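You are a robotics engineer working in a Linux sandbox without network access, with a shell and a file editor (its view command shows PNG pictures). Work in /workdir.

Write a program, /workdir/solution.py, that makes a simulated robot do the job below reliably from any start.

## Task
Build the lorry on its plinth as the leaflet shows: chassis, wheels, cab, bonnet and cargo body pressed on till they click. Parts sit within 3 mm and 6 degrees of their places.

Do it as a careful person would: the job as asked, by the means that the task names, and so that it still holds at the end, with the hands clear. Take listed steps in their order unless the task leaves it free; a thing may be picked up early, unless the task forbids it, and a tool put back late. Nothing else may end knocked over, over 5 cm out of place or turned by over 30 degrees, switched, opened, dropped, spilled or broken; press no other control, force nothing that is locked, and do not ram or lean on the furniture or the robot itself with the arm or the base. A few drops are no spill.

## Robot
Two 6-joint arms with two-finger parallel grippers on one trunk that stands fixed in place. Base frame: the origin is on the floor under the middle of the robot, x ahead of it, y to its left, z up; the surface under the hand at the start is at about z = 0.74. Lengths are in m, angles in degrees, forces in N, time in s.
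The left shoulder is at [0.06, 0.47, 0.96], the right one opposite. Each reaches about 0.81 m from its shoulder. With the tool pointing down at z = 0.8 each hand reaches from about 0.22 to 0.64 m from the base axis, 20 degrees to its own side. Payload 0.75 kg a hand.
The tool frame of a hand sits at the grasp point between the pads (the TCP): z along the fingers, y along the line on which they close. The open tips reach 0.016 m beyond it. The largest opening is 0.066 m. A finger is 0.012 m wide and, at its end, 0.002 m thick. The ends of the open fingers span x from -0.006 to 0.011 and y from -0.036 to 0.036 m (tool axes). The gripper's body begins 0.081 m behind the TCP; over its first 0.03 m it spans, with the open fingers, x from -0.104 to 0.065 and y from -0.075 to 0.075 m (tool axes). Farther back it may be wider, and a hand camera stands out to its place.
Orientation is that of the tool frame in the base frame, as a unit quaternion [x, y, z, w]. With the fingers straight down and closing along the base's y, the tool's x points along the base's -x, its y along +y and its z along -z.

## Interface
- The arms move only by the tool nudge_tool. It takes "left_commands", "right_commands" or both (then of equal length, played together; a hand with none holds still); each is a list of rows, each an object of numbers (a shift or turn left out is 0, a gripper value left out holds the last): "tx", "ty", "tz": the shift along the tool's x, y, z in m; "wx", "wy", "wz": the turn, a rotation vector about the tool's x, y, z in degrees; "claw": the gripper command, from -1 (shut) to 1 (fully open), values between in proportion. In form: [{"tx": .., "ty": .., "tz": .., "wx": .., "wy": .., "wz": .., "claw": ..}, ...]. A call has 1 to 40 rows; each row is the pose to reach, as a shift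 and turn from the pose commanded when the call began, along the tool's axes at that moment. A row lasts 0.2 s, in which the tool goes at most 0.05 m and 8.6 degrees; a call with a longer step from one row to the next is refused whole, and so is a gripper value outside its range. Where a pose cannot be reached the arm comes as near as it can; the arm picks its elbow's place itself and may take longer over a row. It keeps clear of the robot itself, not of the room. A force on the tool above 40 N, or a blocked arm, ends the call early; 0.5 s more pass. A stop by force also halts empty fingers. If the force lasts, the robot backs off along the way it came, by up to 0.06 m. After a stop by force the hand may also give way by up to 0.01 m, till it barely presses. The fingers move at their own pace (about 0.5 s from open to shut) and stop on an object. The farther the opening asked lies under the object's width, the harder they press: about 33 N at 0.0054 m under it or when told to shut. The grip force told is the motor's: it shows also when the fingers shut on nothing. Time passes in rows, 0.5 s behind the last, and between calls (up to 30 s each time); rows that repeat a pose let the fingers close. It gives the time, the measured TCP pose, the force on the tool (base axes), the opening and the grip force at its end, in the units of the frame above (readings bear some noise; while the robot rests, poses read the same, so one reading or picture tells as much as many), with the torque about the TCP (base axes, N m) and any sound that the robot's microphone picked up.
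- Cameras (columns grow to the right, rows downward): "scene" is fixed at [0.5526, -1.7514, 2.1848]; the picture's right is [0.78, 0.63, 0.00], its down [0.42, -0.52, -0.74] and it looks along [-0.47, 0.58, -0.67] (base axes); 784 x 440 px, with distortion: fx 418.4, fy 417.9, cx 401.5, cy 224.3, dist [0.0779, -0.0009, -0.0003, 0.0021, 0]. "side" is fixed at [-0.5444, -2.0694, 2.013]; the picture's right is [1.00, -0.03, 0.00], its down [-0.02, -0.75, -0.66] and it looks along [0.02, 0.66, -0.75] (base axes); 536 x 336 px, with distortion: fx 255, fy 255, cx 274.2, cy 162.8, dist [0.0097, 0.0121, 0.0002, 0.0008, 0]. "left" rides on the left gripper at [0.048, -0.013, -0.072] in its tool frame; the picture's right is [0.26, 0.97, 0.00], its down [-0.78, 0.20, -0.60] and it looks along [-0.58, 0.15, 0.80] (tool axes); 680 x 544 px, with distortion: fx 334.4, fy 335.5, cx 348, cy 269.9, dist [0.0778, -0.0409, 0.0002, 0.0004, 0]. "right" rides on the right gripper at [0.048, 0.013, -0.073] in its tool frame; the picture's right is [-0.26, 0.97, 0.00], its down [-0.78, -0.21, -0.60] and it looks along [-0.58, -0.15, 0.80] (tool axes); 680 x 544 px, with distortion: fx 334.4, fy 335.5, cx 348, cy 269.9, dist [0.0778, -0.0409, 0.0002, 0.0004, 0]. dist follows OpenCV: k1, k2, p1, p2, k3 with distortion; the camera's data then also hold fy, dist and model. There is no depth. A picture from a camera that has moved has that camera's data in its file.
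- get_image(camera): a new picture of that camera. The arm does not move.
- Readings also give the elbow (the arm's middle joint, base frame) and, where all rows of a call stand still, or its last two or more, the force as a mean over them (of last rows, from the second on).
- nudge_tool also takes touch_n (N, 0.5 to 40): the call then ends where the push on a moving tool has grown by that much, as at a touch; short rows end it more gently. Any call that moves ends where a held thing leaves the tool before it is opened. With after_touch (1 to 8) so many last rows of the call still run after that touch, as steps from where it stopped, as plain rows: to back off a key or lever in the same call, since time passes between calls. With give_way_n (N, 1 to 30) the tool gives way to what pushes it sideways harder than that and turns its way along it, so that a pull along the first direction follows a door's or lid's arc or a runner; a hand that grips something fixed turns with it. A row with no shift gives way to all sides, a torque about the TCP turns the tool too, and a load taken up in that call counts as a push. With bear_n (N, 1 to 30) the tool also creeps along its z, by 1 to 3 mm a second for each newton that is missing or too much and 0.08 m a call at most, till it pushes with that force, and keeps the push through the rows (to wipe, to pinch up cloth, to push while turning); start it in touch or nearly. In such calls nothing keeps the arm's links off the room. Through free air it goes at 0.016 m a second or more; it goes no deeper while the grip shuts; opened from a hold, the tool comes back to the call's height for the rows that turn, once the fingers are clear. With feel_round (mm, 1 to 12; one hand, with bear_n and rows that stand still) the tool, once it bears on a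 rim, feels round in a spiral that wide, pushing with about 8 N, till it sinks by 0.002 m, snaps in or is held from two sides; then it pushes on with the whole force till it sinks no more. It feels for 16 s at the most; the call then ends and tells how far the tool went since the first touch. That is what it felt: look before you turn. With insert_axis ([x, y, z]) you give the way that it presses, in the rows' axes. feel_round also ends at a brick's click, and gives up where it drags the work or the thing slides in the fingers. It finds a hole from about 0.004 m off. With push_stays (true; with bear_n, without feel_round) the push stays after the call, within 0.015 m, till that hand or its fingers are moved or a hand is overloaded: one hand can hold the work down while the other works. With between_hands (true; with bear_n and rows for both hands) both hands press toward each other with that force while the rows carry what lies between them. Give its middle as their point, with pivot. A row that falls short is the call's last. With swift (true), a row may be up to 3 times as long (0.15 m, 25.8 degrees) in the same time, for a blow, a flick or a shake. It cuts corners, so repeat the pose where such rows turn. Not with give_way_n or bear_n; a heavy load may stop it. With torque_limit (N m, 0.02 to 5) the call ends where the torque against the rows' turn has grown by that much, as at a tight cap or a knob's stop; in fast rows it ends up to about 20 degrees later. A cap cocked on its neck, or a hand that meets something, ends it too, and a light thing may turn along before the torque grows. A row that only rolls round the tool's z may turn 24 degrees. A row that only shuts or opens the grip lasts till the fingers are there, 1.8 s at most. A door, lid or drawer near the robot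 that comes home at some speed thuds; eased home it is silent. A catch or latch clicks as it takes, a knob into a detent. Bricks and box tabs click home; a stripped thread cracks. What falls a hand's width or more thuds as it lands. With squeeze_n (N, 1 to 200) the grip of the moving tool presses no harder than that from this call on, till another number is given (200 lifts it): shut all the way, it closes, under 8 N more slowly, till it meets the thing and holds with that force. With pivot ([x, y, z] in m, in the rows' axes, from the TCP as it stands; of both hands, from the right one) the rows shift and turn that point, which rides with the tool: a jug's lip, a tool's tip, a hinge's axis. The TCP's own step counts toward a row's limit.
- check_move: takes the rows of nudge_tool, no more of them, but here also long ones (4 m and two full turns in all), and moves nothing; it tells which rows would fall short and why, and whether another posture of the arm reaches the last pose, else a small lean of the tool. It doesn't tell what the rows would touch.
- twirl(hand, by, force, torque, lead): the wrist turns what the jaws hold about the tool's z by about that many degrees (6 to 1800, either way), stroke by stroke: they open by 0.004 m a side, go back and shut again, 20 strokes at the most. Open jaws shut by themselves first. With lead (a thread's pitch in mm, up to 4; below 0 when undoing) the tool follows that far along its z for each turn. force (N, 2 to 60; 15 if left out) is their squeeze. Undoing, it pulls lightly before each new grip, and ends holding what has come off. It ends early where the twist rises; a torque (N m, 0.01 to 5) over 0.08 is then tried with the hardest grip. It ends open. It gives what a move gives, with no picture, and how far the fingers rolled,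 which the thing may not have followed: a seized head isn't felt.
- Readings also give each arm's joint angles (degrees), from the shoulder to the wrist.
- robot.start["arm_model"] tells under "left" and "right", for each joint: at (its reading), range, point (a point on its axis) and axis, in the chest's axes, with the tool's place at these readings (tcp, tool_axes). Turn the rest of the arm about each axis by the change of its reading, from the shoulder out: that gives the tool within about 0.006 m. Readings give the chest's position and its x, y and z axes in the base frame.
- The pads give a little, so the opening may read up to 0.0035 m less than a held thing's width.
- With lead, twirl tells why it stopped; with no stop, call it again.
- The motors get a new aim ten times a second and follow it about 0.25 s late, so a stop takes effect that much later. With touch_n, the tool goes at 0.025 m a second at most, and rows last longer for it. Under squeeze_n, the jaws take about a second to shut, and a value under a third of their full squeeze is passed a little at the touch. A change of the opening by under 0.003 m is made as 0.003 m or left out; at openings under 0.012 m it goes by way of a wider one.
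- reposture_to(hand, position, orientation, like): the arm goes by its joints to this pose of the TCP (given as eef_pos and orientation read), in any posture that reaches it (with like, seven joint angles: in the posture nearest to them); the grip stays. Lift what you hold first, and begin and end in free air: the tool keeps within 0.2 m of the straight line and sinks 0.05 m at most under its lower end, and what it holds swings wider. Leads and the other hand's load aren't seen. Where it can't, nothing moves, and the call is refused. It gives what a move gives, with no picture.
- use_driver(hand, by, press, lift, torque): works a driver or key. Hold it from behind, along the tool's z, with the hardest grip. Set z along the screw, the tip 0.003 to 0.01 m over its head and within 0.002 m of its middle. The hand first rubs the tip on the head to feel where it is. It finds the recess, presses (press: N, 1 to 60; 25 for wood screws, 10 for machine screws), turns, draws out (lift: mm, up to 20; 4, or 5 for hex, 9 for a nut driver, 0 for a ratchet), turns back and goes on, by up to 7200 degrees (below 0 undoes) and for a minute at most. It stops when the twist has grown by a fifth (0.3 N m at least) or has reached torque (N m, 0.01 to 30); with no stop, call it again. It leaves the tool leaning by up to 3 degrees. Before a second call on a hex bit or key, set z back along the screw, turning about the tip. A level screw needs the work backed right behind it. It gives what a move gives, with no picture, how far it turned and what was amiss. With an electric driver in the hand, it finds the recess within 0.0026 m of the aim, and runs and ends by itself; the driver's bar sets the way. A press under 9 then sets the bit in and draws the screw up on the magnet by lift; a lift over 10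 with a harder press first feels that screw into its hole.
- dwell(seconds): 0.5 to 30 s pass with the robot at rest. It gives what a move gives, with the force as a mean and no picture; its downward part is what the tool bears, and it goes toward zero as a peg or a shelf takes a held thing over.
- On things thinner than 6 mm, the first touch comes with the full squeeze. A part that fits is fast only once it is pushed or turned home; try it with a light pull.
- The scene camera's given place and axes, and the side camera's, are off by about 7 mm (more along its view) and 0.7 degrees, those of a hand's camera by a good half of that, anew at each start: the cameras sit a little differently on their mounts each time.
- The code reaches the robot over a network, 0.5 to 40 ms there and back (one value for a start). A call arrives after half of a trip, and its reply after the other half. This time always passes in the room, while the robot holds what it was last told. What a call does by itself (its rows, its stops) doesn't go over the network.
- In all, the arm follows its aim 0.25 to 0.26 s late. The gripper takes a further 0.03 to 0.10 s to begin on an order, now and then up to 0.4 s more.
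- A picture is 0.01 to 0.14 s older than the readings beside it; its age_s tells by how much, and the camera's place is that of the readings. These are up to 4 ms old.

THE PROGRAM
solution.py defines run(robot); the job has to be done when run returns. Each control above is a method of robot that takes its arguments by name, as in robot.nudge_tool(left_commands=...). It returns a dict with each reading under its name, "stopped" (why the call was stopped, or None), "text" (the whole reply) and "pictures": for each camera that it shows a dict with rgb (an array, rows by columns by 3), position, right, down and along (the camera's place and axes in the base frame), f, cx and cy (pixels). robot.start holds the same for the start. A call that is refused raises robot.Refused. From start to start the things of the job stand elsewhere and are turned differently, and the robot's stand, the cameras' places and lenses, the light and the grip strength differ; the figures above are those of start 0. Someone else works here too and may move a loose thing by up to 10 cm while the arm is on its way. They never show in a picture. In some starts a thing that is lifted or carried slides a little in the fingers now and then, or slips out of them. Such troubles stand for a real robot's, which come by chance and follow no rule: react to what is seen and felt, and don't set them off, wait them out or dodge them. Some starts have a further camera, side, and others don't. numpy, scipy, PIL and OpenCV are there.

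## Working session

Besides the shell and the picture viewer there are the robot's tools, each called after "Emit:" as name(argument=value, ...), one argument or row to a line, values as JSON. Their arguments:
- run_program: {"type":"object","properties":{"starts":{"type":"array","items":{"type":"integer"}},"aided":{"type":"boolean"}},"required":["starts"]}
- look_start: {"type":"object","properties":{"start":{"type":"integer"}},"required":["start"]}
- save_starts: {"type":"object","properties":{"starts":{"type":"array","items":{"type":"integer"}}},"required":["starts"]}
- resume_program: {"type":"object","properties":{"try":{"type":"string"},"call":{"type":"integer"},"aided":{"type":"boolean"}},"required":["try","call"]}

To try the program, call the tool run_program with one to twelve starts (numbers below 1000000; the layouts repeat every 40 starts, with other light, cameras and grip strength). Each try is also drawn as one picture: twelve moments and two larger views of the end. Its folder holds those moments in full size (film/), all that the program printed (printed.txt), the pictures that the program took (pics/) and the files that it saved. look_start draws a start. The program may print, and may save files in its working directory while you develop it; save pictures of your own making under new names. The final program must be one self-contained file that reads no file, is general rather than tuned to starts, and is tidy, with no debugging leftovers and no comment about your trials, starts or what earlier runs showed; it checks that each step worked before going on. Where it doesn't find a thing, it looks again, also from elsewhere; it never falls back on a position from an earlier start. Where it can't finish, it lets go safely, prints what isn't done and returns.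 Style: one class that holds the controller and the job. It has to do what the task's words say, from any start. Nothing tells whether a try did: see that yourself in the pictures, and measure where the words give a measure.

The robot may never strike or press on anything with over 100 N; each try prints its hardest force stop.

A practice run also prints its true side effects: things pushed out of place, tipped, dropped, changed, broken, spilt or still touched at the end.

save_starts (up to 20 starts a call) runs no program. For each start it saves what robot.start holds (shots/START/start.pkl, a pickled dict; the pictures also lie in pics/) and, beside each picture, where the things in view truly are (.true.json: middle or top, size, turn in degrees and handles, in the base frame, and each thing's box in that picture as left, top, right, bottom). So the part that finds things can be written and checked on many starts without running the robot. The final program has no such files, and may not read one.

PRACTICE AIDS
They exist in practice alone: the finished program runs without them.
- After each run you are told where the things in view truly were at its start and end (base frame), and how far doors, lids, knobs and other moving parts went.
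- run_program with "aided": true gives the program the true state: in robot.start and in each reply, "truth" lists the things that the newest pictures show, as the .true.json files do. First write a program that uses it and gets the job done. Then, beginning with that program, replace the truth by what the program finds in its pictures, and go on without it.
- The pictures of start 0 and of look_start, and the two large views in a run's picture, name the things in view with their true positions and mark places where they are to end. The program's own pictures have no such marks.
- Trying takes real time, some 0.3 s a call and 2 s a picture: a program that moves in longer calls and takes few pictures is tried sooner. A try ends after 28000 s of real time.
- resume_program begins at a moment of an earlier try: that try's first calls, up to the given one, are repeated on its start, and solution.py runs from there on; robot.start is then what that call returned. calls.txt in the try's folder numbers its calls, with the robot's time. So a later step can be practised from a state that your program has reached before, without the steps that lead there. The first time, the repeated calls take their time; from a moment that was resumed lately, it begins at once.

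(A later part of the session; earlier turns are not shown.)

View /tmp/a.png

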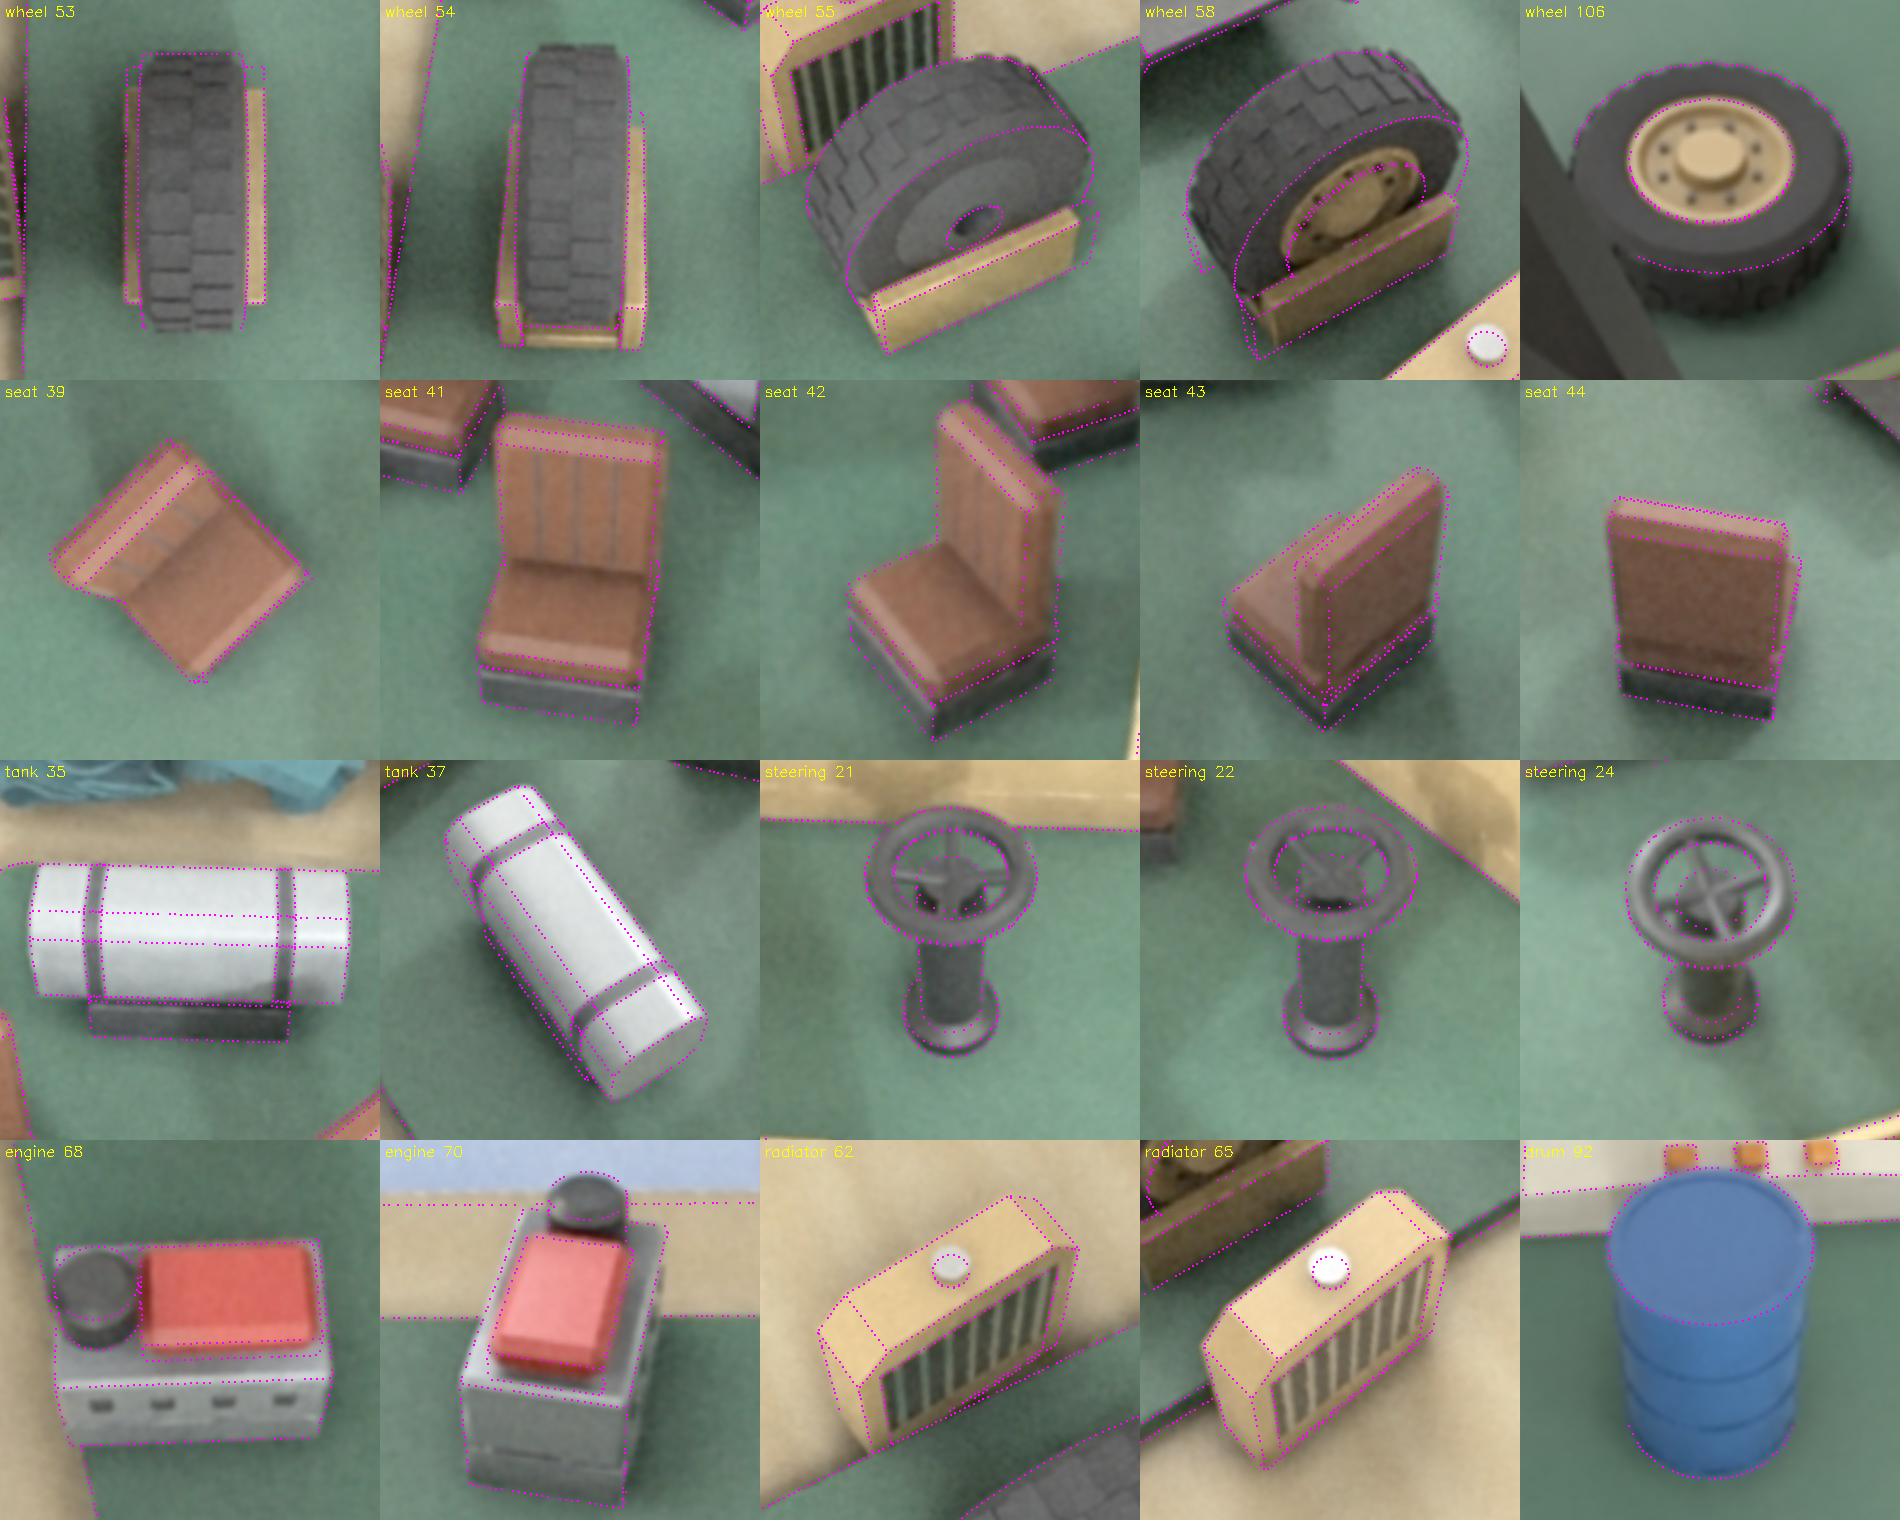

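```bash
cd /workdir && ls . dev src && wc -l dev/*.py src/*.py
```

```text
.:
dev
pics
runs
shots
solution.py
src
start0

dev:
ba.py
base0.py
cam.py
eng.py
kin.py
m0.py
masks5.pkl
models.py
params.json
sheet.py
show.py
state5.pkl
up.py

src:
a_geo.py
c_see.py
   93 dev/ba.py
   90 dev/base0.py
   17 dev/cam.py
   47 dev/eng.py
   10 dev/kin.py
   23 dev/m0.py
   98 dev/models.py
   15 dev/sheet.py
   31 dev/show.py
   13 dev/up.py
  131 src/a_geo.py
  104 src/c_see.py
  672 total
```

```bash
cd /workdir && cat src/a_geo.py src/c_see.py
```

```text
from types import SimpleNamespace as Record

import cv2
import numpy as np
from scipy.spatial.transform import Rotation

X, Y, Z = np.eye(3)


# ---------------------------------------------------------------- poses (4 x 4, metres)

def unit(v):
    return v / np.maximum(np.linalg.norm(v, axis=-1, keepdims=True), 1e-12)


def turn(axis, degrees):
    return cv2.Rodrigues(unit(np.asarray(axis, float)) * np.radians(degrees))[0]


def pose(position=(0, 0, 0), rotation=np.eye(3)):
    T = np.eye(4)
    T[:3, :3], T[:3, 3] = rotation, position
    return T


def inverse(T):
    return pose(-T[:3, :3].T @ T[:3, 3], T[:3, :3].T)


def apply(T, points):
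    return np.asarray(points) @ T[:3, :3].T + T[:3, 3]


def step(v):
    """The pose of a shift and a rotation vector."""
    return pose(v[:3], cv2.Rodrigues(np.array(v[3:6], float))[0])


def gap(A, B):
    """The shift and rotation vector that lead from A to B, in A's axes."""
    T = inverse(A) @ B
    return np.r_[T[:3, 3], Rotation.from_matrix(T[:3, :3]).as_rotvec()]


def adjoint(T):
    """Carries a small motion given in T's own axes into the axes that T is given in."""
    R, p = T[:3, :3], T[:3, 3]
    return np.block([[R, np.cross(p, R.T).T], [np.zeros((3, 3)), R]])


# ---------------------------------------------------------------- shapes: unions of convex solids (millimetres)

def ring(axis, outline, level):
    return np.insert(np.asarray(outline, float), 'xyz'.index(axis), level, axis=1)


def prism(axis, outline, low, high, paint):
    return ring(axis, outline, low), ring(axis, outline, high), paint


def box(x, y, z, paint):
    return prism('z', [(x[0], y[0]), (x[1], y[0]), (x[1], y[1]), (x[0], y[1])], z[0], z[1], paint)


def rod(axis, at, radius, low, high, paint, tip=None):
    """A cylinder or, with a tip radius, a cone."""
    angles = np.arange(20) * np.pi / 10
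    circle = np.c_[np.cos(angles), np.sin(angles)] * 1.006
    return ring(axis, at + circle * radius, low), ring(axis, at + circle * (tip or radius), high), paint


def mirrored(solids, axis='y'):
    flip = 1 - 2 * np.eye(3)['xyz'.index(axis)]
    return solids + [(a * flip, b * flip, paint) for a, b, paint in solids]


def shape(solids, spacing=0.001):
    """Face planes for ray casting and points along all edges."""
    planes, corners, rows = [], [], []
    for index, (a, b, _) in enumerate(solids):
        a, b, n = a / 1000, b / 1000, len(a)
        a2, b2 = np.roll(a, -1, 0), np.roll(b, -1, 0)
        normals = unit(np.vstack([np.cross(b2 - a, b - a2), np.cross(a, a2).sum(0), np.cross(b, b2).sum(0)]))
        corners.append(np.vstack([a, b]))
        middles = np.vstack([(a + a2 + b + b2) / 4, a.mean(0), b.mean(0)])
        normals *= np.sign(((middles - corners[-1].mean(0)) * normals).sum(1))[:, None]
        planes.append(np.c_[normals, (normals * middles).sum(1)][np.arange(22) % (n + 2)])
        for i in range(n):
            for p, q, other in ((a[i], a2[i], n), (b[i], b2[i], n + 1), (a[i], b[i], (i - 1) % n)):
                length = np.linalg.norm(q - p)
                count = max(1, round(length / spacing))
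                along = (np.arange(count)[:, None] + 0.5) / count
                facts = np.r_[unit(q - p), normals[i], normals[other], index, length / count]
                rows.append(np.c_[p + along * (q - p), np.tile(facts, (count, 1))])
    rows, every = np.vstack(rows), np.vstack(corners)
    return Record(planes=np.array(planes), corners=corners, paints=np.array([PAINTS.index(s[2]) for s in solids]),
                  lows=np.array([c.min(0) for c in corners]), highs=np.array([c.max(0) for c in corners]),
                  low=every.min(0), high=every.max(0), points=rows[:, :3], tangents=rows[:, 3:6],
                  faces=rows[:, 6:12].reshape(-1, 2, 3), solid=rows[:, 12].astype(int), lengths=rows[:, 13],
                  lottery=np.arange(len(rows)) * 0.6180339887 % 1)


def cast(items, origin, rays):
    """First hit of each ray among (shape, pose) items: distance, item, paint and normal."""
    n = len(rays)
    hit = Record(t=np.full(n, 9.0), item=np.full(n, -1), paint=np.full(n, -1), normal=np.zeros((n, 3)))
    for index, (form, T) in enumerate(items):
        o, d = (origin - T[:3, 3]) @ T[:3, :3], rays @ T[:3, :3]
        slope = 1 / np.where(np.abs(d) < 1e-9, 1e-9, d)
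        t0, t1 = (form.low - o) * slope, (form.high - o) * slope
        enter = np.minimum(t0, t1).max(1)
        some = np.flatnonzero((np.maximum(t0, t1).min(1) > np.maximum(enter, 0)) & (enter < hit.t))
        if not len(some):
            continue
        enter, leave = 0, 9
        for k in range(3):
            t0, t1 = (np.outer(slope[some, k], side[:, k] - o[k]) for side in (form.lows, form.highs))
            enter, leave = np.maximum(enter, np.minimum(t0, t1)), np.minimum(leave, np.maximum(t0, t1))
        ray, solid = np.nonzero(leave > enter)
        ray, pairs = some[ray], np.arange(len(ray))
        rate = (form.planes[solid, :, :3] @ d[ray, :, None])[..., 0]
        reach = (form.planes[..., 3] - form.planes[..., :3] @ o)[solid] / np.where(rate == 0, 1e-12, rate)
        entries = np.where(rate < 0, reach, -9)
        face = entries.argmax(1)
        t = entries[pairs, face]
        good = np.flatnonzero((t > 0) & (t < np.where(rate < 0, 9, reach).min(1)) & (t < hit.t[ray]))
        good = good[np.argsort(-t[good])]
        ray, solid = ray[good], solid[good]
        hit.t[ray], hit.item[ray], hit.paint[ray] = t[good], index, form.paints[solid]
        hit.normal[ray] = form.planes[solid, face[good], :3] @ T[:3, :3].T
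    return hit


# ---------------------------------------------------------------- pictures

def tones(rgb):
    """Log brightness and two log colour ratios."""
    return np.log(np.asarray(rgb, np.float32) + 8) @ np.float32([[1 / 3, 1, -0.5], [1 / 3, -1, -0.5], [1 / 3, 0, 1]])


def develop(picture):
    """A picture freed of lens distortion, with its gradients and tones."""
    K = np.array([[picture['f'], 0, picture['cx']], [0, picture['fy'], picture['cy']], [0, 0, 1.0]])
    size = picture['rgb'].shape[1::-1]
    maps = cv2.initUndistortRectifyMap(K, np.array(picture['dist'], float), None, K, size, cv2.CV_32FC1)
    rgb = cv2.remap(picture['rgb'].astype(np.float32), *maps, cv2.INTER_CUBIC, borderMode=cv2.BORDER_REPLICATE)
    rgb = cv2.GaussianBlur(np.maximum(rgb, 0), (0, 0), 0.6)
    opponent = rgb @ np.float32([[1 / 3, 1.2, -0.5], [1 / 3, -1.2, -0.5], [1 / 3, 0, 1]])
    inside = (maps[0] > 3) & (maps[0] < size[0] - 4) & (maps[1] > 3) & (maps[1] < size[1] - 4)
    return Record(rgb=rgb, tones=tones(rgb), focal=K.diagonal()[:2], centre=K[:2, 2], size=size, usable=inside,
                  dx=cv2.Sobel(opponent, -1, 1, 0, scale=1 / 8), dy=cv2.Sobel(opponent, -1, 0, 1, scale=1 / 8),
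                  cast=np.zeros(3, np.float32))


def pixels(view, points):
    """Where points given in the camera's axes show."""
    return points[..., :2] / np.maximum(points[..., 2:], 1e-4) * view.focal + view.centre


def sight(view, uv):
    return unit(np.concatenate([(uv - view.centre) / view.focal, np.ones(uv.shape[:-1] + (1,))], -1))


def usable(view, uv):
    u, v = np.clip(np.rint(uv[..., 0]), 0, view.size[0] - 1), np.clip(np.rint(uv[..., 1]), 0, view.size[1] - 1)
    return view.usable[v.astype(int), u.astype(int)]


def sample(image, uv):
    grid = uv.reshape(len(uv), -1, 2).astype(np.float32)
    return cv2.remap(image, grid, None, cv2.INTER_LINEAR, borderMode=cv2.BORDER_REPLICATE).reshape(uv.shape[:-1] + (-1,))


def outline(view, items, chosen, pitch=4.0):
    """Points on the visible edges of the chosen items, all posed in the camera's axes, and the paints beside them."""
    found = []
    for index in chosen:
        form, T = items[index]
        eye = form.points + T[:3, 3] @ T[:3, :3]
        facing = (form.faces @ eye[..., None])[..., 0] < 0
        sharp = (form.faces[:, 0] * form.faces[:, 1]).sum(1) < 0.88
        k = np.flatnonzero((facing[:, 0] != facing[:, 1]) | facing[:, 0] & sharp)
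        points = apply(T, form.points[k])
        uv = pixels(view, points)
        along = pixels(view, points + form.tangents[k] @ T[:3, :3].T * form.lengths[k, None]) - uv
        keep = (points[:, 2] > 0.02) & usable(view, uv) & (form.lottery[k] * pitch < np.linalg.norm(along, axis=1))
        found.append((np.full(keep.sum(), index), k[keep], points[keep], uv[keep], unit(along[keep, ::-1] * [1, -1])))
    item, k, points, uv, normal = map(np.concatenate, zip(*found))
    hit = cast(items, np.zeros(3), sight(view, np.concatenate([uv, uv - 1.4 * normal, uv + 1.4 * normal])))
    t, paint, facet = hit.t.reshape(3, -1), hit.paint.reshape(3, -1)[1:], hit.normal.reshape(3, -1, 3)[1:]
    distance = np.linalg.norm(points, axis=1)
    differs = (paint[0] != paint[1]) | ((facet[0] * facet[1]).sum(1) < 0.85) | (np.abs(t[1] - t[2]) > 0.008)
    own = hit.item.reshape(3, -1)[1:] == item
    keep = (t[0] > distance - 0.0004) & differs & own.any(0) & (t[1:].min(0) > distance - 0.006)
    return Record(item=item[keep], index=k[keep], points=points[keep], uv=uv[keep], normal=normal[keep],
                  paint=paint.T[keep], own=own.T[keep])


def likeness(view, seen, paint):
    """How well tones seen fit a paint, from 0 to 1; paint -1 stands for anything."""
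    error = (seen - view.cast - TONES[paint]) / SPREADS[paint]
    return np.where(paint < 0, 0.5, (1 + (error * error).sum(-1) / 6) ** -3)


def edge_candidates(view, edges, reach):
    """For each edge point the best few picture edges along its normal: their offsets and merits."""
    offsets = np.arange(-reach - 1, reach + 1.1)
    normal, tangent = edges.normal[:, None], edges.normal[:, None, ::-1] * [1, -1]
    line = edges.uv[:, None] + offsets[:, None] * normal
    dx, dy = (sum(sample(g, line + s * tangent) for s in (-1.3, 0, 1.3)) / 3 for g in (view.dx, view.dy))
    across = np.linalg.norm(dx * normal[..., :1] + dy * normal[..., 1:], axis=2)
    along = np.linalg.norm(dx * tangent[..., :1] + dy * tangent[..., 1:], axis=2)
    before, here, after = across[:, :-2], across[:, 1:-1], across[:, 2:]
    where = offsets[1:-1] + 0.5 * (before - after) / np.minimum(before - 2 * here + after, -1e-6)
    line = line[:, 1:-1]
    merit = (here > before) * (here >= after) * usable(view, line) * here ** 2 / (here ** 2 + 5 + 12 * along[:, 1:-1] ** 2)
    for side in (0, 1):
        seen = sample(view.tones, line + (4 * side - 2) * normal)
        merit = merit * (0.15 + 0.85 * likeness(view, seen, edges.paint[:, side, None]))
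    best = np.argsort(-merit, axis=1)[:, :2 + reach // 4]
    return np.clip(np.take_along_axis(where, best, 1), -99, 99), np.take_along_axis(merit, best, 1)


def edge_rates(view, edges):
    """How far each edge point moves along its normal, in pixels, for a small motion in the camera's axes."""
    n, p = edges.normal * view.focal, edges.points
    pull = np.c_[n, -(n * p[:, :2]).sum(1) / p[:, 2]] / p[:, 2:]
    return np.c_[pull, np.cross(p, pull)]


def assign(offsets, merits, expected, blur):
    """Soft choice among the candidates: the offset to aim at and the trust in it."""
    weights = merits * np.exp(-0.5 * ((offsets - expected[:, None]) / np.reshape(blur, (-1, 1))) ** 2)
    total = weights.sum(1)
    return (weights * offsets).sum(1) / (total + 1e-12), total / (total + 0.08)
```

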